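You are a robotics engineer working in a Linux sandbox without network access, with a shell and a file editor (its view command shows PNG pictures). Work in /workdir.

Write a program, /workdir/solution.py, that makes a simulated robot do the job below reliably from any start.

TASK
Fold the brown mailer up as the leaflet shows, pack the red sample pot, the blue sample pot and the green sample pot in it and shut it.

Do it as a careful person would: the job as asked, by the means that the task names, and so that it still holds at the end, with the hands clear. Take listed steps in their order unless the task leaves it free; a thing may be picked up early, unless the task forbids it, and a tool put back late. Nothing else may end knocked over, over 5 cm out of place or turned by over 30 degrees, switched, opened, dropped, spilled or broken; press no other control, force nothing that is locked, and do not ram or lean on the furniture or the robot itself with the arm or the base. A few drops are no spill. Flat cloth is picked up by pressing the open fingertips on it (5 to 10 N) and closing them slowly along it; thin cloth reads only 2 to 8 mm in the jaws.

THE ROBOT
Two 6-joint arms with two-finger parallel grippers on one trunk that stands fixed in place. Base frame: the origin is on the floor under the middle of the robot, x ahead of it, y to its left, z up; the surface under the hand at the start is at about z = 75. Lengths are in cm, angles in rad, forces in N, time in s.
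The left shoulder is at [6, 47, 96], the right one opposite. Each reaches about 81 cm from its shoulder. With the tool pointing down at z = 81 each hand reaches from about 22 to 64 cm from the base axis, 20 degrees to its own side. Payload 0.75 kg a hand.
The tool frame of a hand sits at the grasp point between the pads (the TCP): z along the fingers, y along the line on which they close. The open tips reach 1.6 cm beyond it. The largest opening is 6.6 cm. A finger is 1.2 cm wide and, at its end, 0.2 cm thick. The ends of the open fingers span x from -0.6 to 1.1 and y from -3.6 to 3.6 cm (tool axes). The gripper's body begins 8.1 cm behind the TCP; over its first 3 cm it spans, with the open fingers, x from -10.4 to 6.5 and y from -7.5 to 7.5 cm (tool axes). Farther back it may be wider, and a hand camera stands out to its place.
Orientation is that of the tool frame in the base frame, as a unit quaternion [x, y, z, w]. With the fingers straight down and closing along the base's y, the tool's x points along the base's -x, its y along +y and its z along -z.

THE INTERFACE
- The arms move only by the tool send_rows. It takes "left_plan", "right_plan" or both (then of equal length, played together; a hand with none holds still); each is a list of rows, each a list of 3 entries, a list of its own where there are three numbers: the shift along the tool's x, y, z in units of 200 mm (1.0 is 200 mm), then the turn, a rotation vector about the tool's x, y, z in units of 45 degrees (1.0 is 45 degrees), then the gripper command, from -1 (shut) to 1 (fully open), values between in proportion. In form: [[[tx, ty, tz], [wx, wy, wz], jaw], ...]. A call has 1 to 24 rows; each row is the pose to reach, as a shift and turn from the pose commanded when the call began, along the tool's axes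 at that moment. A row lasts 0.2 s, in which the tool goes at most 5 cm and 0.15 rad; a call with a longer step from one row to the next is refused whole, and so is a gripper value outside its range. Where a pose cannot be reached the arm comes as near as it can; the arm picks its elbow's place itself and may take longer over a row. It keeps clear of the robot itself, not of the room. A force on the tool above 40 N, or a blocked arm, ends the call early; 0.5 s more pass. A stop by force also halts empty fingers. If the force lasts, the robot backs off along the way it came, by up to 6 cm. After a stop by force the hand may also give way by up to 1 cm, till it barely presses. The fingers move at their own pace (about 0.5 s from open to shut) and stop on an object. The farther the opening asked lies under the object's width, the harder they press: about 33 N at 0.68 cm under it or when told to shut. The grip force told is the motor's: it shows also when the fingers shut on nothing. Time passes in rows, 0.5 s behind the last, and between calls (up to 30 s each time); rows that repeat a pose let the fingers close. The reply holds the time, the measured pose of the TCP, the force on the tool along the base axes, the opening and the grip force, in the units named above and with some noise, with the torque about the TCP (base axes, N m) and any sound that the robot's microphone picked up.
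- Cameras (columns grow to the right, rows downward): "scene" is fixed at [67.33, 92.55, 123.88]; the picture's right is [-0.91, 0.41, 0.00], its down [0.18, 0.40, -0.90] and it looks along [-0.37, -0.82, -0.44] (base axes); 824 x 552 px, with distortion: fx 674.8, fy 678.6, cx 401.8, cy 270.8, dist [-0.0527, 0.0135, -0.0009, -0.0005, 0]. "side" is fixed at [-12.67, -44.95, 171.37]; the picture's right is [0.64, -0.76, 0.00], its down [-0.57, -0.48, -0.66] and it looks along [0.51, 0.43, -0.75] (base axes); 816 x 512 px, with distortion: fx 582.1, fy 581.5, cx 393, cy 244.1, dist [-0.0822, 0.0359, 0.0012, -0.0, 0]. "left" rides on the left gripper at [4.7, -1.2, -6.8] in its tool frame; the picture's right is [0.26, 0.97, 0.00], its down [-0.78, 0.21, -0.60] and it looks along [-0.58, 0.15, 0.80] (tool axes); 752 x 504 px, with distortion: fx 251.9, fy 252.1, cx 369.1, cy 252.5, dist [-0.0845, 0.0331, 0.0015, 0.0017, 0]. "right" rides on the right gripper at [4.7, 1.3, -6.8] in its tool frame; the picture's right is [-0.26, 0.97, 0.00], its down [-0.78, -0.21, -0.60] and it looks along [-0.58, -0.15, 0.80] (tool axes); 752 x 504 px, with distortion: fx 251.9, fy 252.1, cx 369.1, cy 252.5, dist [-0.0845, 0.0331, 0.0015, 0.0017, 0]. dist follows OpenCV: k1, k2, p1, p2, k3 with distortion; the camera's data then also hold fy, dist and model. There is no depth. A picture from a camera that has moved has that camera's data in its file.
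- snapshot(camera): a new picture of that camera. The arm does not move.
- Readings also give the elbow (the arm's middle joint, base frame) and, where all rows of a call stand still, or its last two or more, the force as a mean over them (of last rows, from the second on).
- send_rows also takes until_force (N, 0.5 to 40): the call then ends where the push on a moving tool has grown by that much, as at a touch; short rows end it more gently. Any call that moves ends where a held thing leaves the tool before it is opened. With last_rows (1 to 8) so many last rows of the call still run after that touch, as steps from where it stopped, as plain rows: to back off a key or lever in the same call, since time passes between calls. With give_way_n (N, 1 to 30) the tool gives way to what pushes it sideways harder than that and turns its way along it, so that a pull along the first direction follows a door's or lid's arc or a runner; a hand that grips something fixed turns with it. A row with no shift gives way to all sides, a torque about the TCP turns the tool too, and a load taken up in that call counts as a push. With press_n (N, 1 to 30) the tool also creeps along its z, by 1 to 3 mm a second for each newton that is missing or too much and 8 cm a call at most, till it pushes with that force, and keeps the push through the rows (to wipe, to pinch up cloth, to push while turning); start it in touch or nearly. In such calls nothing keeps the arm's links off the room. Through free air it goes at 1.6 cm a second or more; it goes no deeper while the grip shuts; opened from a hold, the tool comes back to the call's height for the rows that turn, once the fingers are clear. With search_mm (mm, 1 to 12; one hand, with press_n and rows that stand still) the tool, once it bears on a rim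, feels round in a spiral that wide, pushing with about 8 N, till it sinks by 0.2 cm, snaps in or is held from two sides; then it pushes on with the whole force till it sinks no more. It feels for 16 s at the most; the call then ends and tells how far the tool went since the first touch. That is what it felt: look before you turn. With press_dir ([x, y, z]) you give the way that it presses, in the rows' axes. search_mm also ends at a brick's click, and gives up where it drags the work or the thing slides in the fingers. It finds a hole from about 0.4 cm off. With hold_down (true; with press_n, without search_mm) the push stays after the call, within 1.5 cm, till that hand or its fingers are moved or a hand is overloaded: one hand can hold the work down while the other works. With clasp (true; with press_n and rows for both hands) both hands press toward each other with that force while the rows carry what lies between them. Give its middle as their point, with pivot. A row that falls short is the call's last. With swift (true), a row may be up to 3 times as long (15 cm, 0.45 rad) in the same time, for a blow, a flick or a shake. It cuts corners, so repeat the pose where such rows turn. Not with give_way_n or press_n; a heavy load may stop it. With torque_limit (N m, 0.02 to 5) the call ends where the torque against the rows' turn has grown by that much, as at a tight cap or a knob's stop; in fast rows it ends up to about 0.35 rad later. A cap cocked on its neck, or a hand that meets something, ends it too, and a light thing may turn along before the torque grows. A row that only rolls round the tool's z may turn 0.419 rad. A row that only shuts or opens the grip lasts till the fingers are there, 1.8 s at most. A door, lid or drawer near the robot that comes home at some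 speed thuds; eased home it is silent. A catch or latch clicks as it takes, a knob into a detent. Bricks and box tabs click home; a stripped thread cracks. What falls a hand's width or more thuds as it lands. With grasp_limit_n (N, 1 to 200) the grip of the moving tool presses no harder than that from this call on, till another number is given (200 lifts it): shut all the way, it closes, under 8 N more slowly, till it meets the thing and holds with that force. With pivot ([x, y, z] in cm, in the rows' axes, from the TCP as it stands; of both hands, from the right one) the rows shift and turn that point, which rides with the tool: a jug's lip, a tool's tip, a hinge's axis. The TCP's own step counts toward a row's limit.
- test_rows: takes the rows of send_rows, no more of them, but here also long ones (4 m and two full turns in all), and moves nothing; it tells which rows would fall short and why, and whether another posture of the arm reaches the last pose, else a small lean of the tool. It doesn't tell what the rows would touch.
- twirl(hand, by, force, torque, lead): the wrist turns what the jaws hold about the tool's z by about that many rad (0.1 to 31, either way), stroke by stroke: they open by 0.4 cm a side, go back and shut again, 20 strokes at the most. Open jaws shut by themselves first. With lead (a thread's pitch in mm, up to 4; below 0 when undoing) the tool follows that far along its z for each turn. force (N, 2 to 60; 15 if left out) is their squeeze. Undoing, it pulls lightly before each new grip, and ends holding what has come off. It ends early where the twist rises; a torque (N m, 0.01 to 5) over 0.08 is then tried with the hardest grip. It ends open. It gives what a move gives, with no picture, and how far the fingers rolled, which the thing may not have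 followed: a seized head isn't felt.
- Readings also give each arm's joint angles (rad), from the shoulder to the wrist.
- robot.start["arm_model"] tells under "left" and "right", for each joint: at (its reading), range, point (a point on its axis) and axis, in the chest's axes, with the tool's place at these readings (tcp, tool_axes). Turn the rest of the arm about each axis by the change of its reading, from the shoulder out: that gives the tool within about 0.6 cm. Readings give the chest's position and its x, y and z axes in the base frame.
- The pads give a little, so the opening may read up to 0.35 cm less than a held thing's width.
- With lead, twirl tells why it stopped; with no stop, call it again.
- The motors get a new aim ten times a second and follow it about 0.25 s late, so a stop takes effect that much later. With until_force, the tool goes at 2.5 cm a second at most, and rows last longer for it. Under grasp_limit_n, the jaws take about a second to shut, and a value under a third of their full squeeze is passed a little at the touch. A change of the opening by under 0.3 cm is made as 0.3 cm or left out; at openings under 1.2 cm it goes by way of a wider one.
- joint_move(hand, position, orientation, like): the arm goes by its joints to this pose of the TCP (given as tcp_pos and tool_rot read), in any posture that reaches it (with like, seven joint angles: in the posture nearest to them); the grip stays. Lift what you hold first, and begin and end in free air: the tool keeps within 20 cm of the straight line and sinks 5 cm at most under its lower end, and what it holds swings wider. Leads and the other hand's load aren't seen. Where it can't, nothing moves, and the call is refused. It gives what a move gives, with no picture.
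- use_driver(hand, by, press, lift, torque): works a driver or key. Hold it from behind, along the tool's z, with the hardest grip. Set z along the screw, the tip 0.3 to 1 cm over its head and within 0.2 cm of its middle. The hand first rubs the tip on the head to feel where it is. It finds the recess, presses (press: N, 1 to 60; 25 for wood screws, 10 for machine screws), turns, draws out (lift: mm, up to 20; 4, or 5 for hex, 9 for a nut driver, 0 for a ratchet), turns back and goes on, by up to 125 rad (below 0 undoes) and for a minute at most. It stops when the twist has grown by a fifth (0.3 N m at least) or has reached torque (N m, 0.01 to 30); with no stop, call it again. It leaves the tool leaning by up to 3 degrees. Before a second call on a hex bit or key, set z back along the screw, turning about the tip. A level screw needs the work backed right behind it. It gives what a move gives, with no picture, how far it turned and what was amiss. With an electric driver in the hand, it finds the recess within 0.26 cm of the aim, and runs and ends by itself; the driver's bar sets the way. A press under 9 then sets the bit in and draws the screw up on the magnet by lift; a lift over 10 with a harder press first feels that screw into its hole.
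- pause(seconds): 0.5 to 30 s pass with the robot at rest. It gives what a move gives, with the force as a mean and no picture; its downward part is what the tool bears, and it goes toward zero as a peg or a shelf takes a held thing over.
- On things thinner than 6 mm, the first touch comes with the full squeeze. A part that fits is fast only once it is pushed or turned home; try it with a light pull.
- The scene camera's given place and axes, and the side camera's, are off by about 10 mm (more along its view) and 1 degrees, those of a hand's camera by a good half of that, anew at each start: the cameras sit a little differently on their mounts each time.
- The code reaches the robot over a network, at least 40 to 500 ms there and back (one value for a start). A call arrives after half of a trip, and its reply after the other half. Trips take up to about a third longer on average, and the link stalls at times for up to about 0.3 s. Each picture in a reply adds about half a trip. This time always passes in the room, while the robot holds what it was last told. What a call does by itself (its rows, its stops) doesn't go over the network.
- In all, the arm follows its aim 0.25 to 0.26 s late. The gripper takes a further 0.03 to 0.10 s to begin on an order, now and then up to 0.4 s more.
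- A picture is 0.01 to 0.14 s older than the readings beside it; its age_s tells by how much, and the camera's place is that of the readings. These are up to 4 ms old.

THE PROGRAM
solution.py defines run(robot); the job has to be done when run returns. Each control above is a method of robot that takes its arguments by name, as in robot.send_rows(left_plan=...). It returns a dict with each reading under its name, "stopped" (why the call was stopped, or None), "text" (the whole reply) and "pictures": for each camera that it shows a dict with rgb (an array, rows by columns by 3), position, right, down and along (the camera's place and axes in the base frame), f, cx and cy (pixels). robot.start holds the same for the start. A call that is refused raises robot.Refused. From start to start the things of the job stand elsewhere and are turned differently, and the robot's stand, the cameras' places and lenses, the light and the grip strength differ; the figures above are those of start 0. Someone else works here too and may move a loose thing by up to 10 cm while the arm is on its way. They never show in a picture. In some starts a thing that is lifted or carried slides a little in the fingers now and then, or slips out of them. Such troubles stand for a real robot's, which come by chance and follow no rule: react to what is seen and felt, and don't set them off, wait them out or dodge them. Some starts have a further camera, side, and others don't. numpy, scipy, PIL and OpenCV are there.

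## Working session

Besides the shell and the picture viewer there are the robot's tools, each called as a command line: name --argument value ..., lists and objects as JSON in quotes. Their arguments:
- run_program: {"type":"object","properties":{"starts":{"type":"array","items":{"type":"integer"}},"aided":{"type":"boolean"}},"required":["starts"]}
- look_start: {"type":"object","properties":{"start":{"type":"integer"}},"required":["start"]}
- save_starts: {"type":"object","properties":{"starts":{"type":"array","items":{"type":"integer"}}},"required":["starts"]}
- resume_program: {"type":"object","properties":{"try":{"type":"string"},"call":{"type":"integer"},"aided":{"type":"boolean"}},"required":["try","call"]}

Start 0 reads:
time_s: 0.0
left_tcp_pos: [34.51, 36.83, 101.18]
left_tool_rot: [0.001, 1.0, 0.003, -0.003]
left_contact_force: [-0.5, 0.5, -0.1]
left_moment: [0.02, 0.0, 0.0]
left_grip_width: 6.6
left_grip_force: 0.0
left_joint angles: [0.344, -0.166, 0.0, 1.918, -0.002, 1.396, 0.342]
left_elbow: [6.91, 46.7, 126.59]
right_tcp_pos: [35.29, -1.47, 98.53]
right_tool_rot: [-0.002, 1.0, -0.007, -0.005]
right_contact_force: [0.1, 0.5, 0.6]
right_moment: [-0.03, -0.02, 0.02]
right_grip_width: 6.6
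right_grip_force: 0.1
right_joint angles: [0.998, 0.752, 0.0, 0.663, 0.002, 1.744, 0.995]
right_elbow: [19.51, -26.11, 113.78]
chest position: [-0.02, 0.01, 95.99]
chest axes: [[1.0, 0.0, 0.0], [0.0, 1.0, 0.0], [0.0, 0.0, 1.0]]
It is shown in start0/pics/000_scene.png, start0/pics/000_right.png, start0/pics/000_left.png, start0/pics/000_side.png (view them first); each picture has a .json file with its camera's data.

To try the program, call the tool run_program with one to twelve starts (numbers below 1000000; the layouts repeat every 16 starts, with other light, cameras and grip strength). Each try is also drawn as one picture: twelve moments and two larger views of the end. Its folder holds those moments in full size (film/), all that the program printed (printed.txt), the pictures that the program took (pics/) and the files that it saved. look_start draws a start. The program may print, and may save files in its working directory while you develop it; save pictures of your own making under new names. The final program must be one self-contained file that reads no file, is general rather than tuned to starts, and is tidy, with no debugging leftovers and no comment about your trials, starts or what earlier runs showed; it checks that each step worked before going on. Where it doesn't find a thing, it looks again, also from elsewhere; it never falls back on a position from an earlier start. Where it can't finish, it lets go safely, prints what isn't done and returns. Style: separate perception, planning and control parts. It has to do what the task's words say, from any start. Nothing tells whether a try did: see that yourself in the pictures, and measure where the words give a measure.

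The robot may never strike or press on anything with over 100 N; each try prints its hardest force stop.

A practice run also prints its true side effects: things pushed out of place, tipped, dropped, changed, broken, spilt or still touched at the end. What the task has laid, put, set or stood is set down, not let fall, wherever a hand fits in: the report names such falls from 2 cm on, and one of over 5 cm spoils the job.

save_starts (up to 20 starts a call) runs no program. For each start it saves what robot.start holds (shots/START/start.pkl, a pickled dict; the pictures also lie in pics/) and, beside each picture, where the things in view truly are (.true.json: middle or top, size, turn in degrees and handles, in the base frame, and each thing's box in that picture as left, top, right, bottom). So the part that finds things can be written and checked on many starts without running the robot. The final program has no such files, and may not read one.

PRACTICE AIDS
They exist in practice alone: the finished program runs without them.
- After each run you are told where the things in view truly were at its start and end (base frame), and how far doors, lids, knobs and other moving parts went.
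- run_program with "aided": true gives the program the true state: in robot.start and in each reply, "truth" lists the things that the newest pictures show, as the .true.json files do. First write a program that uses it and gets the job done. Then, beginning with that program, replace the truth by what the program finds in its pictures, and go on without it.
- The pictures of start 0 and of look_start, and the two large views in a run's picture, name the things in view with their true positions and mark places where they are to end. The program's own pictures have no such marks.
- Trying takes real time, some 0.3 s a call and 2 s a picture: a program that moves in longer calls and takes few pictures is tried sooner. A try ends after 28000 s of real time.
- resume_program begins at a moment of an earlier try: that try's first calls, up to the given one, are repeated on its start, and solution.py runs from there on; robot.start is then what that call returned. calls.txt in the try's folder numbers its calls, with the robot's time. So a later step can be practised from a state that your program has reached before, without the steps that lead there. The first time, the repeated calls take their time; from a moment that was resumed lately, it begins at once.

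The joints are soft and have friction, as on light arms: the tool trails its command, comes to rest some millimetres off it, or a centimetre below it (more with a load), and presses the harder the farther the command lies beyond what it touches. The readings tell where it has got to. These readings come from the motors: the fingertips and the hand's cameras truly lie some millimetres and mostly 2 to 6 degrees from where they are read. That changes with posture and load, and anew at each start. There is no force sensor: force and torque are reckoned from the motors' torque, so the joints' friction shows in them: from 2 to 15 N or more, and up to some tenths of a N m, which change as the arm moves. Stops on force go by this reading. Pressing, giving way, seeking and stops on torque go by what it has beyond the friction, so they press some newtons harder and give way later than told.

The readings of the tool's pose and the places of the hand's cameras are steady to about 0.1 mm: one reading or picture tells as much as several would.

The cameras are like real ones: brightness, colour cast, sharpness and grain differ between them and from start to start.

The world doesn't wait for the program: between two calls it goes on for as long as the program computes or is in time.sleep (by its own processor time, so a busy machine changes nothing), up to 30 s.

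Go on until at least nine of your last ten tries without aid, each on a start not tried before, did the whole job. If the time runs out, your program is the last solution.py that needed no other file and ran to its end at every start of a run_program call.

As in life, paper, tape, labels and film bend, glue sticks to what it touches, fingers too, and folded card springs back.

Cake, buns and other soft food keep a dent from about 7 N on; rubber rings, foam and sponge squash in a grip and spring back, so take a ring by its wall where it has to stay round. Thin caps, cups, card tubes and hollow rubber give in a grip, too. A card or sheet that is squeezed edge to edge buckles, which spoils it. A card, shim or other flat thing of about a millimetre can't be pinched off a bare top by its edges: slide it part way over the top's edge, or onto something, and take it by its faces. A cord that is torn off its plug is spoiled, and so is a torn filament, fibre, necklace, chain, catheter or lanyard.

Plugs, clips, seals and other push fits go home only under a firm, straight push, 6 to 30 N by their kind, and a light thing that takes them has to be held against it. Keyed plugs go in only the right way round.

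```bash
cd /workdir; ls -laR . | head -60; nproc; free -g; python3 -c "import numpy, scipy, cv2, PIL; print(numpy.__version__, scipy.__version__, cv2.__version__, PIL.__version__)"; python3 --version
```

```text
.:
total 16
drwxr-xr-x  4 agent agent 4096 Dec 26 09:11 .
drwxr-xr-x 22 root  root  4096 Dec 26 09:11 ..
drwxr-xr-x  2 agent agent 4096 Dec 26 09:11 pics
drwxr-xr-x  3 agent agent 4096 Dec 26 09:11 start0

./pics:
total 8
drwxr-xr-x 2 agent agent 4096 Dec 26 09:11 .
drwxr-xr-x 4 agent agent 4096 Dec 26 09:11 ..

./start0:
total 12
drwxr-xr-x 3 agent agent 4096 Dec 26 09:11 .
drwxr-xr-x 4 agent agent 4096 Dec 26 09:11 ..
drwxr-xr-x 2 agent agent 4096 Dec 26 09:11 pics

./start0/pics:
total 2160
drwxr-xr-x 2 agent agent   4096 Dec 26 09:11 .
drwxr-xr-x 3 agent agent   4096 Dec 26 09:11 ..
-rw-r--r-- 1 agent agent    272 Jan  1  1970 000_left.json
-rw-r--r-- 1 agent agent 442231 Jan  1  1970 000_left.png
-rw-r--r-- 1 agent agent    275 Jan  1  1970 000_right.json
-rw-r--r-- 1 agent agent 442296 Jan  1  1970 000_right.png
-rw-r--r-- 1 agent agent    276 Jan  1  1970 000_scene.json
-rw-r--r-- 1 agent agent 669861 Jan  1  1970 000_scene.png
-rw-r--r-- 1 agent agent    271 Jan  1  1970 000_side.json
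-rw-r--r-- 1 agent agent 627947 Jan  1  1970 000_side.png
2
               total        used        free      shared  buff/cache   available
Mem:               3           0           3           0           0           3
Swap:              0           0           0
2.3.5 1.16.1 4.12.0 12.3.0
Python 3.13.15
```

View /workdir/start0/pics/000_scene.png

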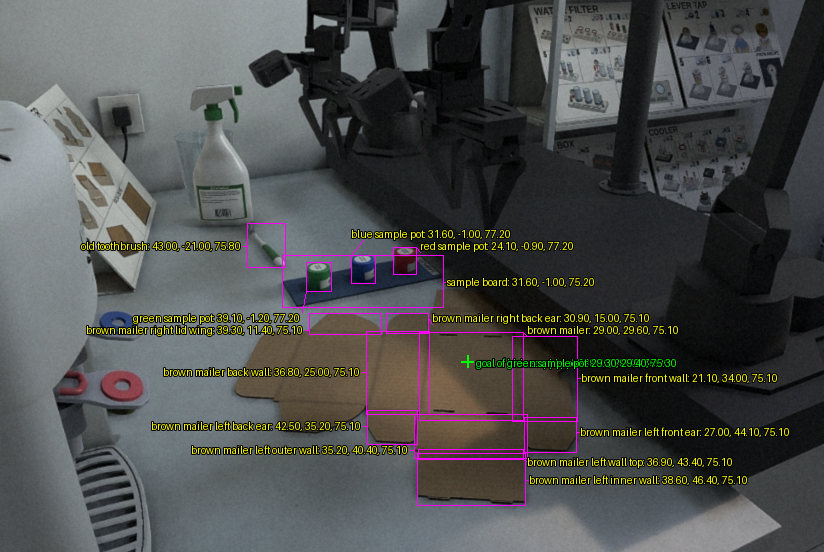

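View /workdir/start0/pics/000_right.png

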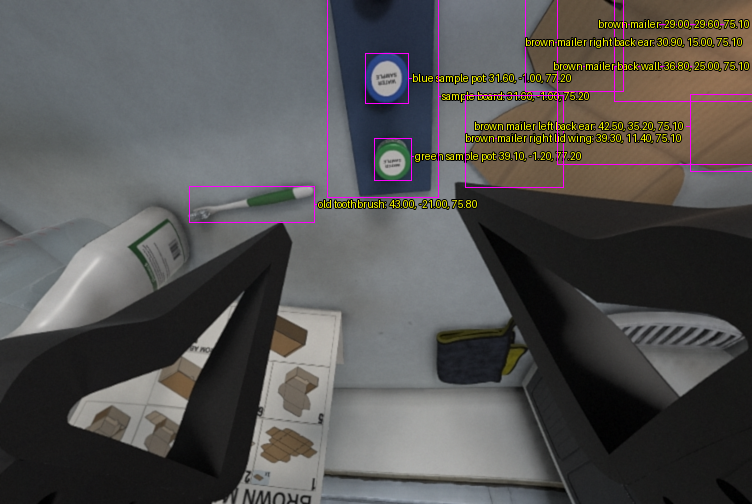

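View /workdir/start0/pics/000_left.png

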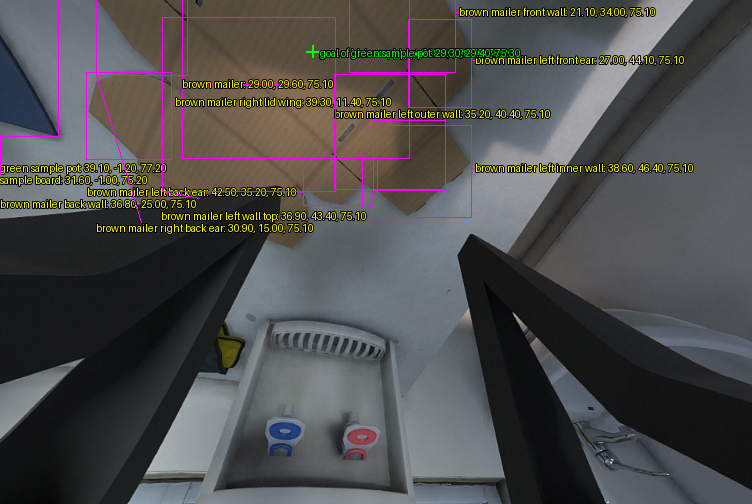

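View /workdir/start0/pics/000_side.png

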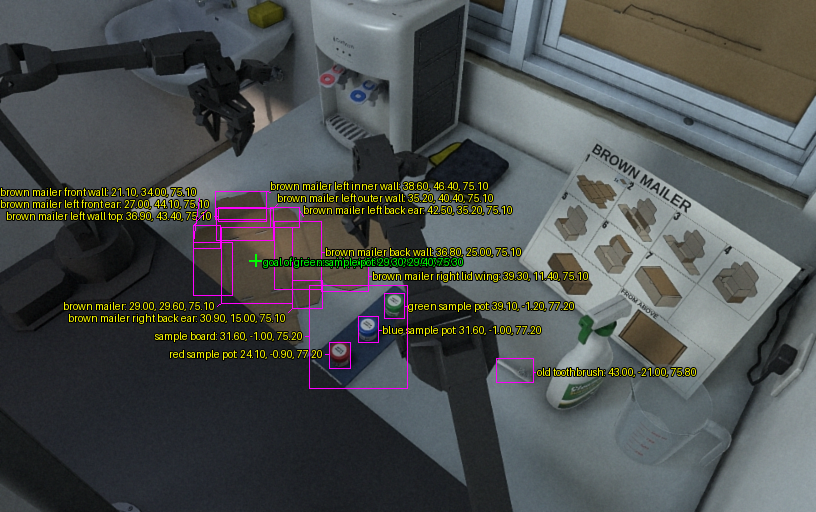

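save_starts --starts '[0,1,2,3,4,5,6,7,8,9,10,11,12,13,14,15]'

```text
shots/0: start.pkl, pics/000_scene.true.json, pics/000_right.true.json, pics/000_left.true.json, pics/000_side.true.json
shots/1: start.pkl, pics/000_scene.true.json, pics/000_right.true.json, pics/000_left.true.json, pics/000_side.true.json
shots/2: start.pkl, pics/000_scene.true.json, pics/000_right.true.json, pics/000_left.true.json, pics/000_side.true.json
shots/3: start.pkl, pics/000_scene.true.json, pics/000_right.true.json, pics/000_left.true.json, pics/000_side.true.json
shots/4: start.pkl, pics/000_scene.true.json, pics/000_right.true.json, pics/000_left.true.json, pics/000_side.true.json
shots/5: start.pkl, pics/000_scene.true.json, pics/000_right.true.json, pics/000_left.true.json, pics/000_side.true.json
shots/6: start.pkl, pics/000_scene.true.json, pics/000_right.true.json, pics/000_left.true.json, pics/000_side.true.json
shots/7: start.pkl, pics/000_scene.true.json, pics/000_right.true.json, pics/000_left.true.json, pics/000_side.true.json
shots/8: start.pkl, pics/000_scene.true.json, pics/000_right.true.json, pics/000_left.true.json, pics/000_side.true.json
shots/9: start.pkl, pics/000_scene.true.json, pics/000_right.true.json, pics/000_left.true.json, pics/000_side.true.json
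shots/10: start.pkl, pics/000_scene.true.json, pics/000_right.true.json, pics/000_left.true.json, pics/000_side.true.json
shots/11: start.pkl, pics/000_scene.true.json, pics/000_right.true.json, pics/000_left.true.json, pics/000_side.true.json
shots/12: start.pkl, pics/000_scene.true.json, pics/000_right.true.json, pics/000_left.true.json, pics/000_side.true.json
shots/13: start.pkl, pics/000_scene.true.json, pics/000_right.true.json, pics/000_left.true.json, pics/000_side.true.json
shots/14: start.pkl, pics/000_scene.true.json, pics/000_right.true.json, pics/000_left.true.json, pics/000_side.true.json
shots/15: start.pkl, pics/000_scene.true.json, pics/000_right.true.json, pics/000_left.true.json, pics/000_side.true.json
```

```bash
cd /workdir; cat start0/pics/*.json; ls -R shots | head -40
```

```text
{"position": [29.77, 35.55, 107.94], "right": [-0.2526, 0.9676, 0.0048], "down": [0.779, 0.2005, 0.5942], "along": [0.574, 0.1537, -0.8043], "f": 251.9, "cx": 369.1, "cy": 252.5, "fy": 252.1, "dist": [-0.0845, 0.0331, 0.0015, 0.0017, 0], "model": "radial", "age_s": 0.024}{"position": [30.67, -0.13, 105.32], "right": [0.2543, 0.967, -0.0162], "down": [0.7815, -0.1955, 0.5925], "along": [0.5697, -0.1632, -0.8054], "f": 251.9, "cx": 369.1, "cy": 252.5, "fy": 252.1, "dist": [-0.0845, 0.0331, 0.0015, 0.0017, 0], "model": "radial", "age_s": 0.042}{"position": [67.33, 92.55, 123.88], "right": [-0.9108, 0.4127, 0.0], "down": [0.1804, 0.3981, -0.8994], "along": [-0.3712, -0.8192, -0.4371], "f": 674.8, "cx": 401.8, "cy": 270.8, "fy": 678.6, "dist": [-0.0527, 0.0135, -0.0009, -0.0005, 0], "model": "radial", "age_s": 0.041}{"position": [-12.67, -44.95, 171.37], "right": [0.6447, -0.7644, 0.0], "down": [-0.573, -0.4832, -0.662], "along": [0.506, 0.4268, -0.7495], "f": 582.1, "cx":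 393.0, "cy": 244.1, "fy": 581.5, "dist": [-0.0822, 0.0359, 0.0012, -0.0, 0], "model": "radial", "age_s": 0.044}shots:
0
1
10
11
12
13
14
15
2
3
4
5
6
7
8
9

shots/0:
pics
start.pkl

shots/0/pics:
000_left.json
000_left.png
000_left.true.json
000_right.json
000_right.png
000_right.true.json
000_scene.json
000_scene.png
000_scene.true.json
000_side.json
000_side.png
000_side.true.json

shots/1:
pics
start.pkl
```

```bash
cd /workdir; python3 -c "
import pickle,json
s=pickle.load(open('shots/0/start.pkl','rb'))
for k,v in s.items():
    if k!='pictures': print(k,':',v)
print(s['pictures']['scene'].keys())
"; cat shots/0/pics/000_scene.true.json; echo; cat shots/0/pics/000_side.true.json
```

```text
stopped : None
text : time_s: 0.0
left_tcp_pos: [34.51, 36.83, 101.18]
left_tool_rot: [0.001, 1.0, 0.003, -0.003]
left_contact_force: [-0.5, 0.5, -0.1]
left_moment: [0.02, 0.0, 0.0]
left_grip_width: 6.6
left_grip_force: 0.0
left_joint angles: [0.344, -0.166, 0.0, 1.918, -0.002, 1.396, 0.342]
left_elbow: [6.91, 46.7, 126.59]
right_tcp_pos: [35.29, -1.47, 98.53]
right_tool_rot: [-0.002, 1.0, -0.007, -0.005]
right_contact_force: [0.1, 0.5, 0.6]
right_moment: [-0.03, -0.02, 0.02]
right_grip_width: 6.6
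right_grip_force: 0.1
right_joint angles: [0.998, 0.752, 0.0, 0.663, 0.002, 1.744, 0.995]
right_elbow: [19.51, -26.11, 113.78]
chest position: [-0.02, 0.01, 95.99]
chest axes: [[1.0, 0.0, 0.0], [0.0, 1.0, 0.0], [0.0, 0.0, 1.0]]
time_s : 0.0
left_tcp_pos : [34.51, 36.83, 101.18]
left_tool_rot : [0.001, 1.0, 0.003, -0.003]
left_contact_force : [-0.5, 0.5, -0.1]
left_moment : [0.02, 0.0, 0.0]
left_grip_width : 6.6
left_grip_force : 0.0
left_joint angles : [0.344, -0.166, 0.0, 1.918, -0.002, 1.396, 0.342]
left_elbow : [6.91, 46.7, 126.59]
right_tcp_pos : [35.29, -1.47, 98.53]
right_tool_rot : [-0.002, 1.0, -0.007, -0.005]
right_contact_force : [0.1, 0.5, 0.6]
right_moment : [-0.03, -0.02, 0.02]
right_grip_width : 6.6
right_grip_force : 0.1
right_joint angles : [0.998, 0.752, 0.0, 0.663, 0.002, 1.744, 0.995]
right_elbow : [19.51, -26.11, 113.78]
chest position : [-0.02, 0.01, 95.99]
chest axes : [[1.0, 0.0, 0.0], [0.0, 1.0, 0.0], [0.0, 0.0, 1.0]]
arm_model : {'left': {'at': [0.34435, -0.16546, 0.0, 1.91829, -0.00192, 1.39644, 0.34139], 'range': [[-3.05433, 3.05433], [-1.81514, 1.22173], [0.0, 0.0], [0.03491, 3.10669], [-3.05433, 3.05433], [-1.8326, 2.19911], [-3.05433, 3.05433]], 'point': [[6.0, 47.0, -4.81], [6.0, 47.0, 0.0], [6.0, 47.0, 0.0], [6.88, 46.68, 30.57], [25.39, 40.05, 26.95], [34.65, 36.73, 25.14], [34.58, 36.77, 14.66]], 'axis': [[0.0, 0.0, -1.0], [0.3375, 0.9413, 0.0], [0.0, 0.0, 0.0], [0.3375, 0.9413, 0.0], [-0.9258, 0.3319, 0.1811], [0.3378, 0.9412, 0.0018], [0.0068, -0.0044, 1.0]], 'slides': [False, False, False, False, False, False, False], 'tcp': [34.52, 36.81, 5.16], 'tool_axes': [[-1.0, 0.0024, 0.006], [0.0024, 1.0, 0.0044], [-0.006, 0.0044, -1.0]]}, 'right': {'at': [0.99815, 0.75189, 0.0, 0.66323, 0.00262, 1.74428, 0.99466], 'range': [[-3.05433, 3.05433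], [-1.81514, 1.22173], [0.0, 0.0], [0.03491, 3.10669], [-3.05433, 3.05433], [-1.8326, 2.19911], [-3.05433, 3.05433]], 'point': [[6.0, -47.0, -4.8], [6.0, -47.0, 0.0], [6.0, -47.0, 0.0], [19.46, -26.12, 17.85], [30.16, -9.52, 20.95], [35.51, -1.21, 22.5], [35.39, -1.35, 12.03]], 'axis': [[0.0, 0.0, 1.0], [-0.8405, 0.5418, 0.0], [0.0, 0.0, 0.0], [-0.8405, 0.5418, 0.0], [0.5352, 0.8303, 0.1552], [-0.8407, 0.5415, 0.0025], [-0.0117, -0.0134, -0.9998]], 'slides': [False, False, False, False, False, False, False], 'tcp': [35.29, -1.48, 2.53], 'tool_axes': [[-0.9999, -0.0031, 0.0109], [-0.0032, 0.9999, -0.0134], [-0.0109, -0.0134, -0.9999]]}}
dict_keys(['position', 'right', 'down', 'along', 'f', 'cx', 'cy', 'fy', 'dist', 'model', 'age_s', 'rgb'])
{"time_s": 0.0, "things": [{"name": "brown mailer", "centre": [29.0, 29.6, 75.1], "size": [18.6, 11.8, 0.3], "yaw": -120.0, "tilt": 0, "foot_top_z": [75.0, 75.3], "box": [419, 332, 523, 420]}, {"name": "red sample pot", "centre": [24.1, -0.9, 77.2], "size": [3.8, 3.8, 3.4], "yaw": -91.0, "tilt": 0, "foot_top_z": [75.5, 78.9], "box": [393, 247, 416, 274]}, {"name": "brown mailer inside", "top": [29.3, 29.4, 75.3], "size": [14.2, 9.1], "yaw": -120.0}, {"name": "blue sample pot", "centre": [31.6, -1.0, 77.2], "size": [3.8, 3.8, 3.4], "yaw": -91.0, "tilt": 0, "foot_top_z": [75.5, 78.9], "box": [351, 255, 375, 283]}, {"name": "green sample pot", "centre": [39.1, -1.2, 77.2], "size": [3.8, 3.8, 3.4], "yaw": -91.0, "tilt": 0, "foot_top_z": [75.5, 78.9], "box": [306, 262, 331, 291]}, {"name": "sample board", "centre": [31.6, -1.0, 75.2], "size": [9.0, 25.0, 0.5], "yaw": -91.0, "tilt": 0, "foot_top_z": [75.0, 75.5], "box": [282, 255, 443, 307]}, {"name": "brown mailer left outer wall", "centre": [35.2, 40.4, 75.1], "moves": "turns", "axis": [0.87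, -0.5, 0.0], "pivot": [33.6, 37.6, 75.1], "now": -0.0, "shut_open": [90.0, 0.0], "box": [414, 414, 527, 458]}, {"name": "brown mailer right lid wing", "centre": [39.3, 11.4, 75.1], "handles": [[39.2, 8.9, 75.1]], "moves": "turns", "axis": [-0.87, 0.5, 0.0], "pivot": [40.3, 13.6, 75.1], "now": 0.0, "shut_open": [90.0, 0.0], "box": [309, 313, 381, 334]}, {"name": "brown mailer left wall top", "centre": [36.9, 43.4, 75.1], "moves": "turns", "axis": [0.87, -0.5, 0.0], "pivot": [36.7, 43.1, 75.1], "now": 0.0, "shut_open": [90.0, 0.0], "box": [418, 449, 523, 459]}, {"name": "brown mailer left back ear", "centre": [42.5, 35.2, 75.1], "handles": [[43.2, 37.2, 75.1]], "moves": "turns", "axis": [0.87, -0.5, 0.0], "pivot": [41.3, 32.8, 75.1], "now": 0.0, "shut_open": [90.0, 0.0], "box": [367, 410, 417, 444]}, {"name": "brown mailer left inner wall", "centre": [38.6, 46.4, 75.1], "handles": [[39.8, 48.4, 75.1]], "moves": "turns", "axis": [0.87, -0.5, 0.0], "pivot": [37.1, 43.7, 75.1], "now": 0.0, "shut_open": [90.0, 0.0], "box": [417, 453, 525, 505]}, {"name": "brown mailer left front ear", "centre": [27.0, 44.1, 75.1], "handles": [[28.4, 45.7, 75.1]], "moves": "turns", "axis": [0.87, -0.5, 0.0], "pivot": [25.5, 41.9, 75.1], "now": -0.0, "shut_open": [90.0, 0.0], "box": [524, 417, 576, 452]}, {"name": "brown mailer back wall", "centre": [36.8, 25.0, 75.1], "moves": "turns", "axis": [-0.5, -0.87, 0.0], "pivot": [34.1, 26.6, 75.1], "now": -0.0, "shut_open": [90.0, 0.0], "box": [366, 331, 429, 414]}, {"name": "brown mailer right back ear", "centre": [30.9, 15.0, 75.1], "handles": [[29.5, 13.4, 75.1]], "moves": "turns", "axis": [-0.87, 0.5, 0.0], "pivot": [32.4, 17.2, 75.1], "now": 0.0, "shut_open": [90.0, 0.0], "box": [386, 313, 428, 333]}, {"name": "brown mailer front wall", "centre":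 [21.1, 34.0, 75.1], "moves": "turns", "axis": [0.5, 0.87, 0.0], "pivot": [23.8, 32.5, 75.1], "now": 0.0, "shut_open": [90.0, 0.0], "box": [512, 336, 577, 421]}, {"name": "old toothbrush", "centre": [43.0, -21.0, 75.8], "size": [19.0, 1.5, 1.7], "yaw": -86.0, "tilt": 0, "foot_top_z": [75.0, 76.7], "handles": [[42.7, -17.2, 75.4]], "box": [247, 223, 285, 267]}]}
{"time_s": 0.0, "things": [{"name": "brown mailer", "centre": [29.0, 29.6, 75.1], "size": [18.6, 11.8, 0.3], "yaw": -120.0, "tilt": 0, "foot_top_z": [75.0, 75.3], "box": [221, 227, 292, 303]}, {"name": "red sample pot", "centre": [24.1, -0.9, 77.2], "size": [3.8, 3.8, 3.4], "yaw": -91.0, "tilt": 0, "foot_top_z": [75.5, 78.9], "box": [329, 342, 350, 368]}, {"name": "brown mailer inside", "top": [29.3, 29.4, 75.3], "size": [14.2, 9.1], "yaw": -120.0}, {"name": "blue sample pot", "centre": [31.6, -1.0, 77.2], "size": [3.8, 3.8, 3.4], "yaw": -91.0, "tilt": 0, "foot_top_z": [75.5, 78.9], "box": [358, 316, 378, 342]}, {"name": "green sample pot", "centre": [39.1, -1.2, 77.2], "size": [3.8, 3.8, 3.4], "yaw": -91.0, "tilt": 0, "foot_top_z": [75.5, 78.9], "box": [384, 293, 404, 318]}, {"name": "sample board", "centre": [31.6, -1.0, 75.2], "size": [9.0, 25.0, 0.5], "yaw": -91.0, "tilt": 0, "foot_top_z": [75.0, 75.5], "box": [309, 285, 407, 388]}, {"name": "brown mailer left outer wall", "centre": [35.2, 40.4, 75.1], "moves": "turns", "axis": [0.87, -0.5, 0.0], "pivot": [33.6, 37.6, 75.1], "now": -0.0, "shut_open": [90.0, 0.0], "box": [216, 208, 273, 240]}, {"name": "brown mailer right lid wing", "centre": [39.3, 11.4, 75.1], "handles": [[39.2, 8.9, 75.1]], "moves": "turns", "axis": [-0.87, 0.5, 0.0], "pivot": [40.3, 13.6, 75.1], "now": 0.0, "shut_open": [90.0, 0.0], "box": [321, 264, 368, 291]}, {"name": "brown mailer left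 wall top", "centre": [36.9, 43.4, 75.1], "moves": "turns", "axis": [0.87, -0.5, 0.0], "pivot": [36.7, 43.1, 75.1], "now": 0.0, "shut_open": [90.0, 0.0], "box": [218, 207, 266, 221]}, {"name": "brown mailer left back ear", "centre": [42.5, 35.2, 75.1], "handles": [[43.2, 37.2, 75.1]], "moves": "turns", "axis": [0.87, -0.5, 0.0], "pivot": [41.3, 32.8, 75.1], "now": 0.0, "shut_open": [90.0, 0.0], "box": [270, 207, 299, 227]}, {"name": "brown mailer left inner wall", "centre": [38.6, 46.4, 75.1], "handles": [[39.8, 48.4, 75.1]], "moves": "turns", "axis": [0.87, -0.5, 0.0], "pivot": [37.1, 43.7, 75.1], "now": 0.0, "shut_open": [90.0, 0.0], "box": [215, 191, 266, 219]}, {"name": "brown mailer left front ear", "centre": [27.0, 44.1, 75.1], "handles": [[28.4, 45.7, 75.1]], "moves": "turns", "axis": [0.87, -0.5, 0.0], "pivot": [25.5, 41.9, 75.1], "now": -0.0, "shut_open": [90.0, 0.0], "box": [193, 225, 220, 248]}, {"name": "brown mailer back wall", "centre": [36.8, 25.0, 75.1], "moves": "turns", "axis": [-0.5, -0.87, 0.0], "pivot": [34.1, 26.6, 75.1], "now": -0.0, "shut_open": [90.0, 0.0], "box": [274, 221, 321, 289]}, {"name": "brown mailer right back ear", "centre": [30.9, 15.0, 75.1], "handles": [[29.5, 13.4, 75.1]], "moves": "turns", "axis": [-0.87, 0.5, 0.0], "pivot": [32.4, 17.2, 75.1], "now": 0.0, "shut_open": [90.0, 0.0], "box": [292, 280, 322, 308]}, {"name": "brown mailer front wall", "centre": [21.1, 34.0, 75.1], "moves": "turns", "axis": [0.5, 0.87, 0.0], "pivot": [23.8, 32.5, 75.1], "now": 0.0, "shut_open": [90.0, 0.0], "box": [193, 242, 232, 295]}, {"name": "old toothbrush", "centre": [43.0, -21.0, 75.8], "size": [19.0, 1.5, 1.7], "yaw": -86.0, "tilt": 0, "foot_top_z": [75.0, 76.7], "handles": [[42.7, -17.2, 75.4]], "box": [496, 358, 533, 382]}]}
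```

```bash
cd /workdir; mkdir -p tmp; python3 -c "
from PIL import Image
for c in ['scene','side','left','right']:
    W=Image.new('RGB',(4*500,4*330))
    for i in range(16):
        im=Image.open(f'shots/{i}/pics/000_{c}.png').resize((500,330))
        W.paste(im,((i%4)*500,(i//4)*330))
    W.save(f'tmp/all_{c}.png')
"
```

```text
(no output)
```

View /workdir/tmp/all_scene.png

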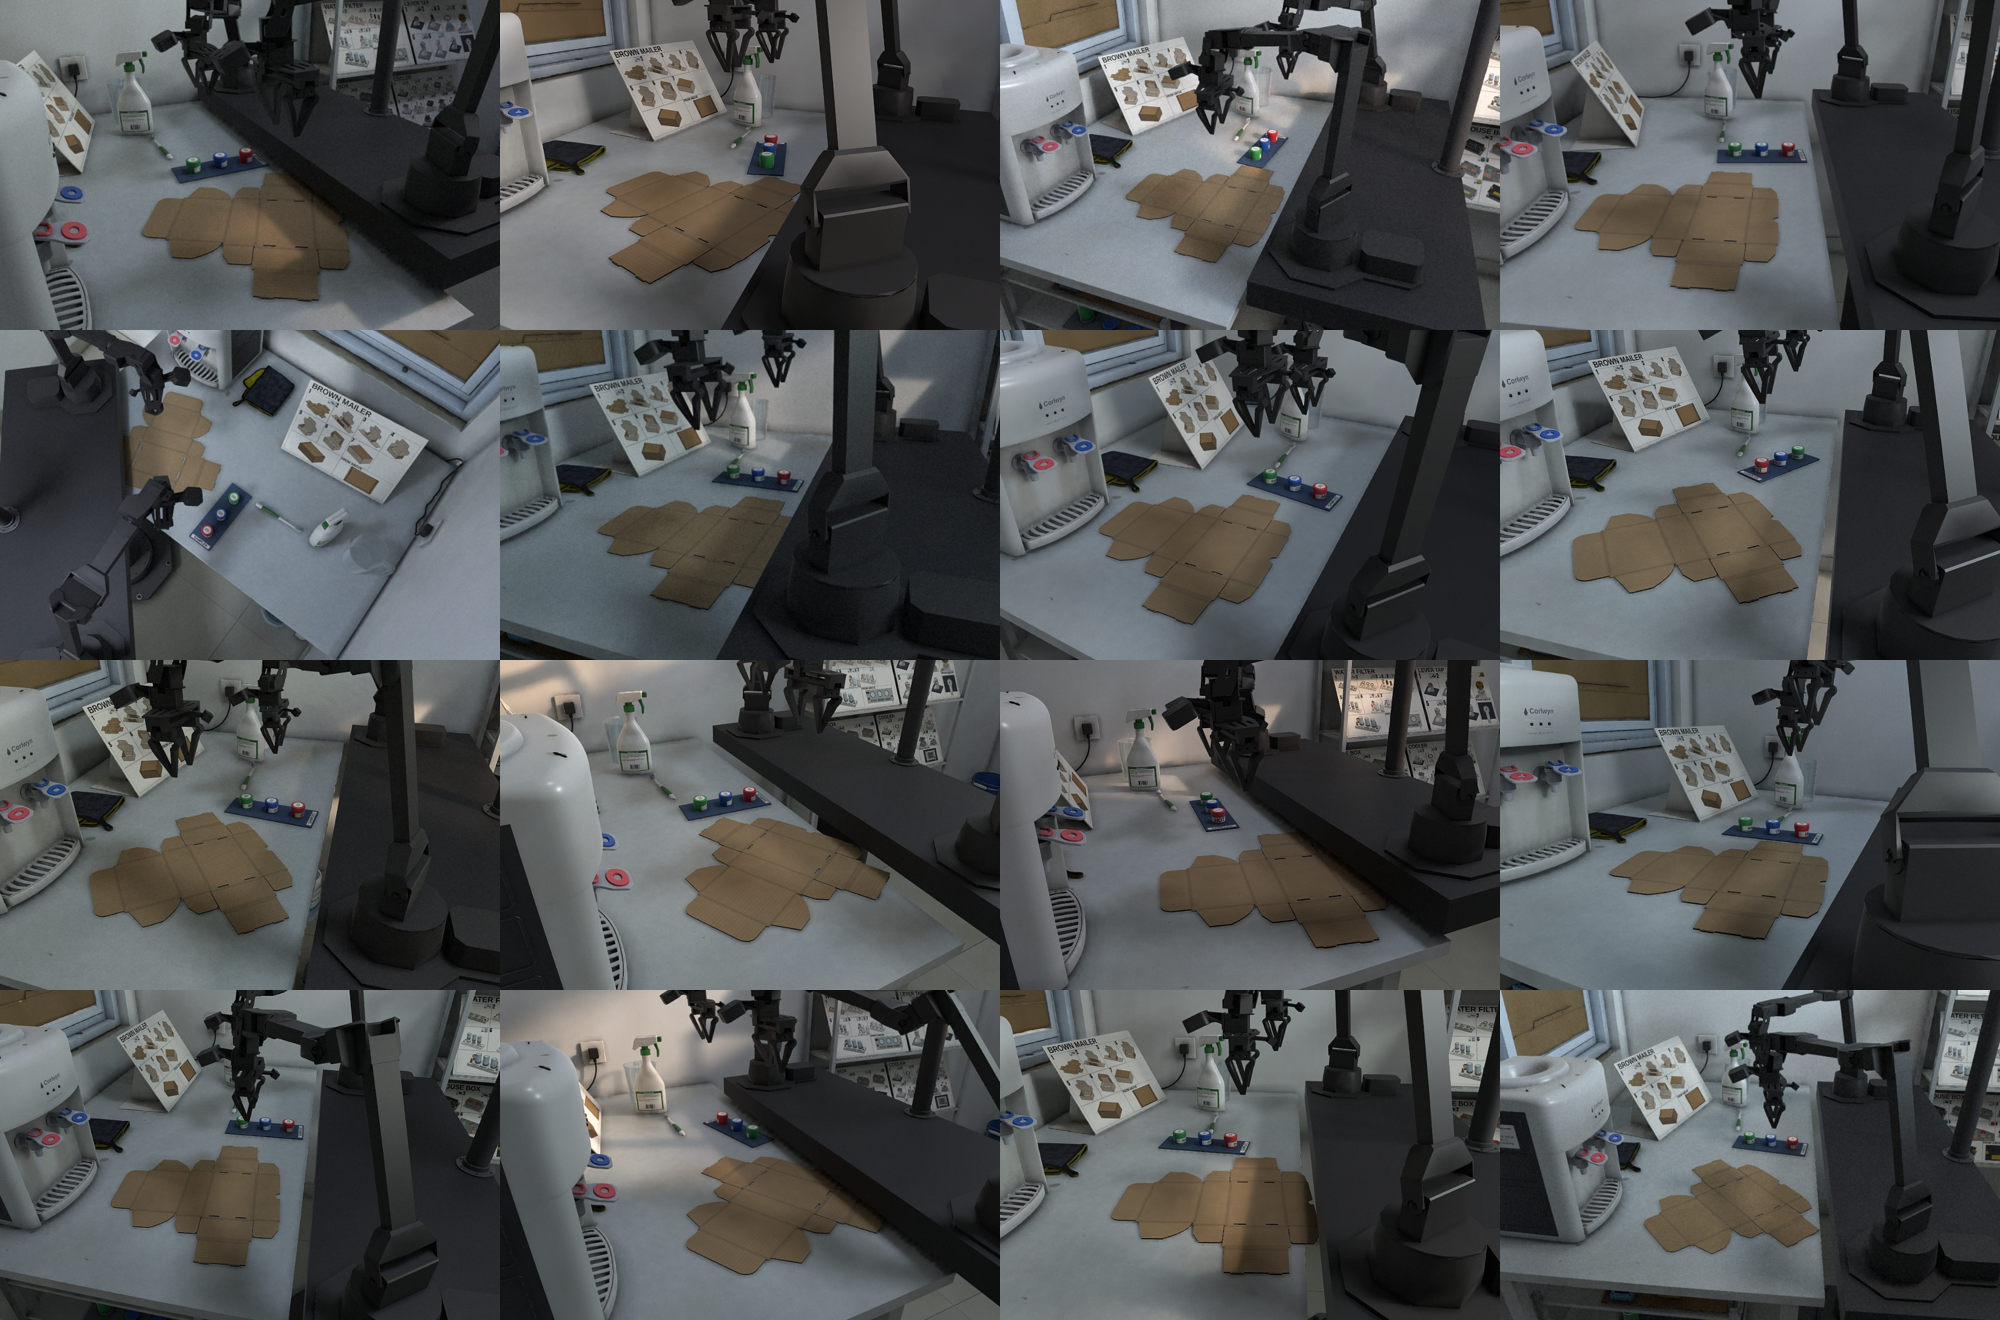

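View /workdir/tmp/all_side.png

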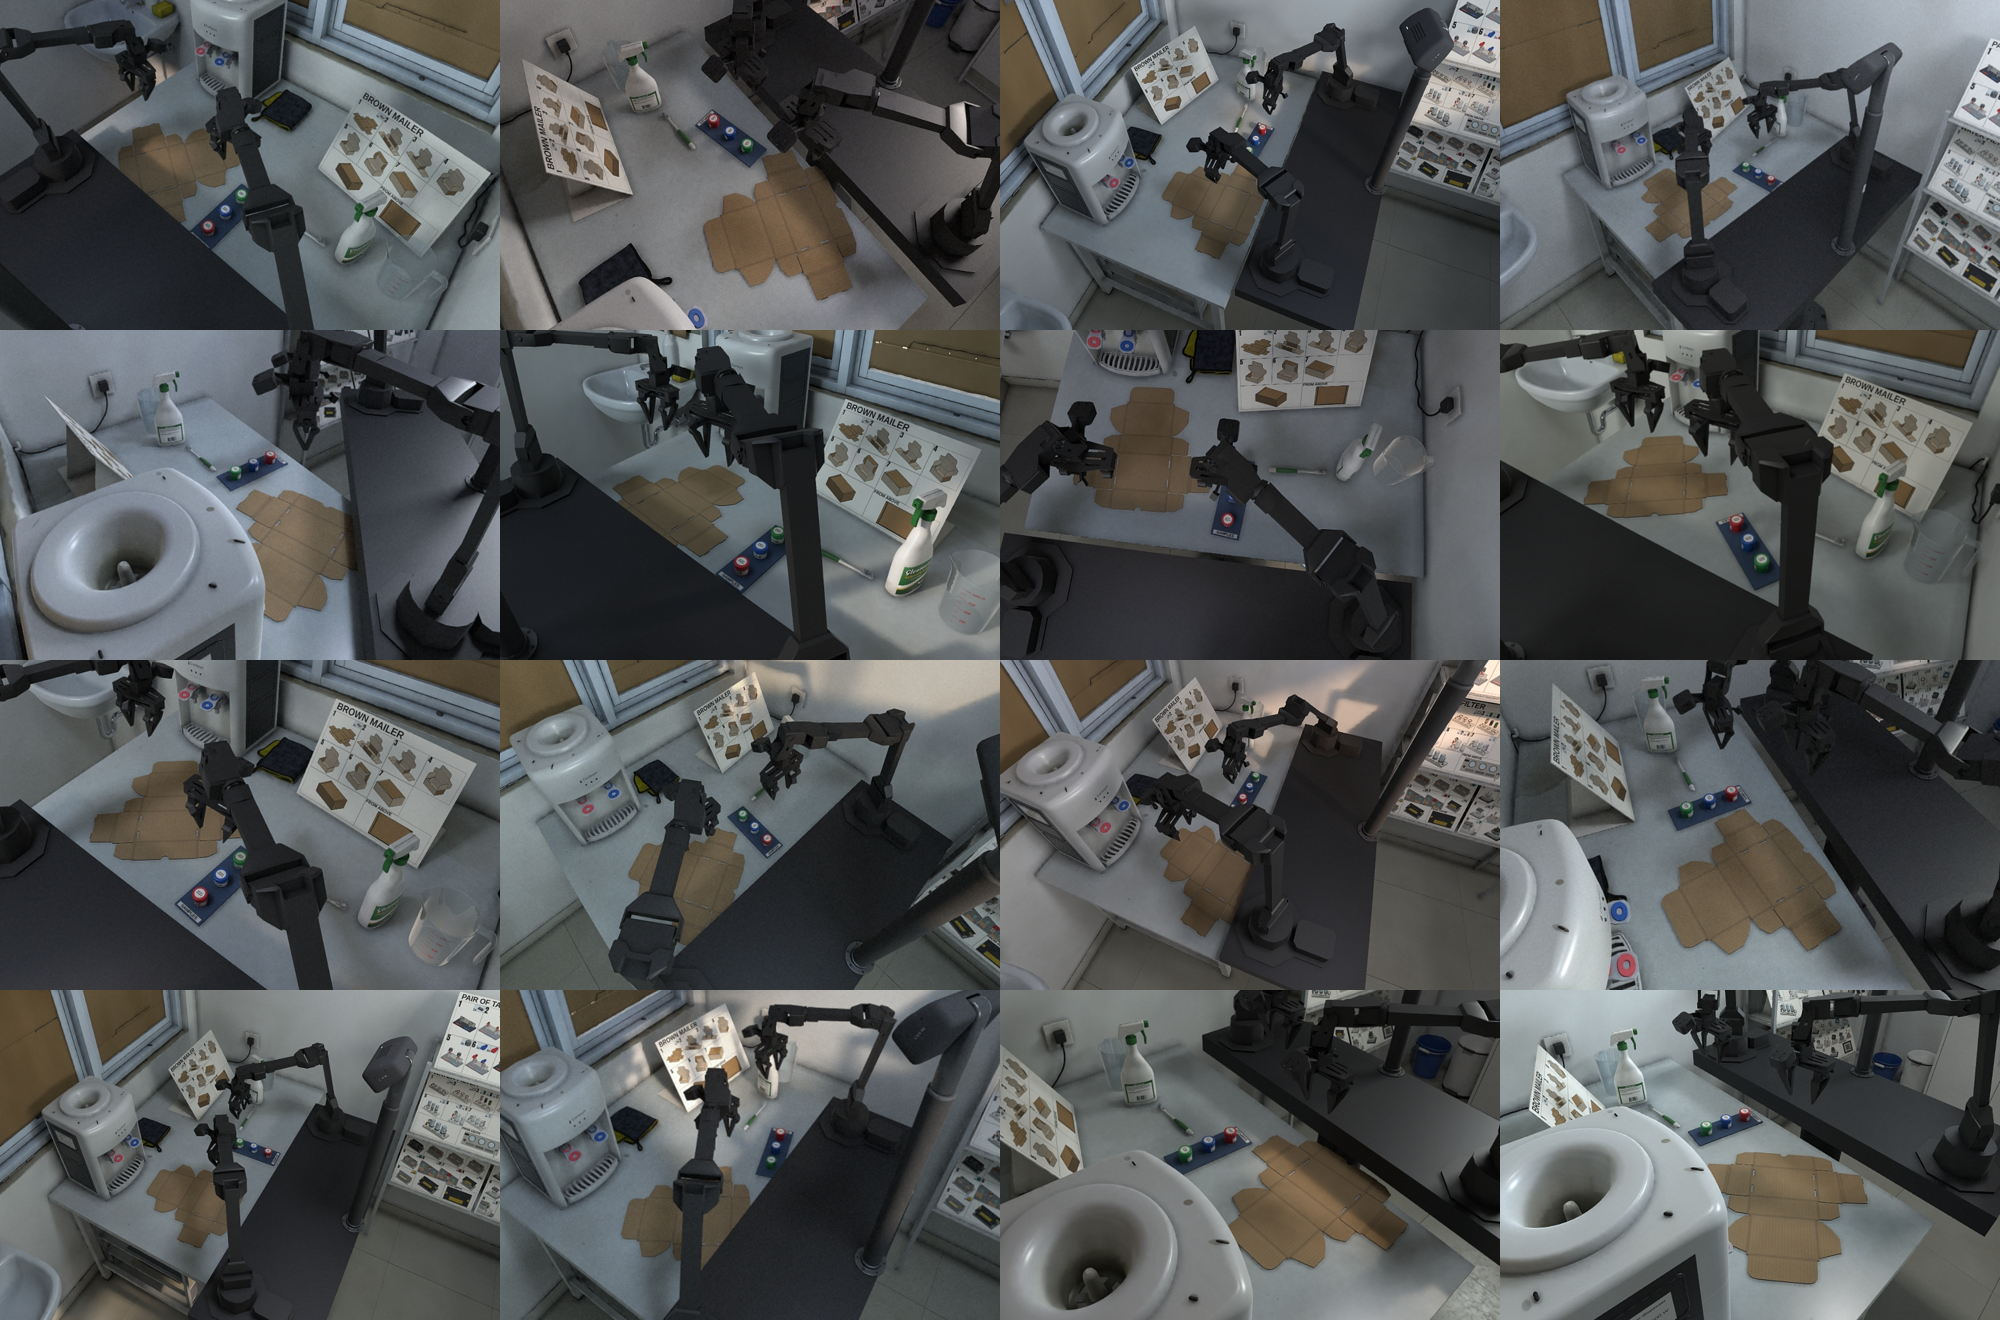

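```bash
cd /workdir; cat > tmp/lst.py <<'E'
import json,glob,pickle,numpy as np
for i in range(16):
    T={}
    for f in glob.glob(f'shots/{i}/pics/*.true.json'):
        for t in json.load(open(f))['things']: T[t['name']]=t
    s=pickle.load(open(f'shots/{i}/start.pkl','rb'))
    m=T['brown mailer']
    print(i,'mailer',m['centre'],m['size'],m['yaw'],'inside',T['brown mailer inside']['size'],'| pots',[(T[c+' sample pot']['centre']) for c in ['red','blue','green']],T['red sample pot']['size'],'board yaw',T['sample board']['yaw'], 'L',s['left_tcp_pos'],'R',s['right_tcp_pos'], s['chest position'], s['arm_model']['left']['point'][1])
    if i in(0,3,6): print(sorted(T))
E
python3 tmp/lst.py
```

```text
0 mailer [29.0, 29.6, 75.1] [18.6, 11.8, 0.3] -120.0 inside [14.2, 9.1] | pots [[24.1, -0.9, 77.2], [31.6, -1.0, 77.2], [39.1, -1.2, 77.2]] [3.8, 3.8, 3.4] board yaw -91.0 L [34.51, 36.83, 101.18] R [35.29, -1.47, 98.53] [-0.02, 0.01, 95.99] [6.0, 47.0, 0.0]
['blue sample pot', 'brown mailer', 'brown mailer back wall', 'brown mailer front wall', 'brown mailer inside', 'brown mailer left back ear', 'brown mailer left front ear', 'brown mailer left inner wall', 'brown mailer left outer wall', 'brown mailer left wall top', 'brown mailer right back ear', 'brown mailer right lid wing', 'green sample pot', 'old toothbrush', 'red sample pot', 'sample board']
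1 mailer [33.2, 17.3, 75.1] [18.6, 11.8, 0.3] -108.0 inside [14.2, 9.1] | pots [[36.7, -25.7, 77.2], [35.0, -18.4, 77.2], [33.2, -11.1, 77.2]] [3.8, 3.8, 3.4] board yaw 13.0 L [33.56, 11.38, 104.67] R [32.91, -13.14, 103.25] [-0.01, -0.01, 96.0] [6.0, 47.0, 0.0]
2 mailer [34.0, 26.7, 75.1] [18.6, 11.8, 0.3] -91.0 inside [14.2, 9.1] | pots [[35.1, -16.3, 77.2], [35.7, -8.8, 77.2], [36.3, -1.3, 77.2]] [3.8, 3.8, 3.4] board yaw -5.0 L [36.42, 30.57, 100.98] R [28.38, -6.01, 104.88] [-0.01, 0.01, 96.0] [6.0, 47.0, 0.0]
3 mailer [41.7, 22.1, 75.1] [18.6, 11.8, 0.3] -90.0 inside [14.2, 9.1] | pots [[27.2, -13.0, 77.2], [34.6, -12.2, 77.2], [42.1, -11.4, 77.2]] [3.8, 3.8, 3.4] board yaw -84.0 L [34.98, 22.91, 104.09] R [33.19, -12.26, 100.74] [0.01, -0.01, 96.01] [6.0, 47.0, 0.0]
['blue sample pot', 'brown mailer', 'brown mailer back wall', 'brown mailer front wall', 'brown mailer inside', 'brown mailer left front ear', 'brown mailer left outer wall', 'brown mailer left wall top', 'brown mailer right front ear', 'brown mailer right inner wall', 'brown mailer right outer wall', 'brown mailer right wall top', 'green sample pot', 'old toothbrush', 'red sample pot', 'sample board']
4 mailer [30.0, 18.4, 75.1] [18.6, 11.8, 0.3] -25.0 inside [14.2, 9.1] | pots [[44.7, -11.2, 77.2], [50.0, -5.8, 77.2], [55.2, -0.5, 77.2]] [3.8, 3.8, 3.4] board yaw -45.0 L [35.08, 22.81, 107.33] R [34.08, -9.46, 100.31] [-0.0, -0.0, 96.0] [6.0, 47.0, 0.0]Traceback (most recent call last):
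  File "/workdir/tmp/lst.py", line 8, in <module>
    print(i,'mailer',m['centre'],m['size'],m['yaw'],'inside',T['brown mailer inside']['size'],'| pots',[(T[c+' sample pot']['centre']) for c in ['red','blue','green']],T['red sample pot']['size'],'board yaw',T['sample board']['yaw'], 'L',s['left_tcp_pos'],'R',s['right_tcp_pos'], s['chest position'], s['arm_model']['left']['point'][1])
                                                                                                                                                                                                                ~^^^^^^^^^^^^^^^^
KeyError: 'sample board'
```

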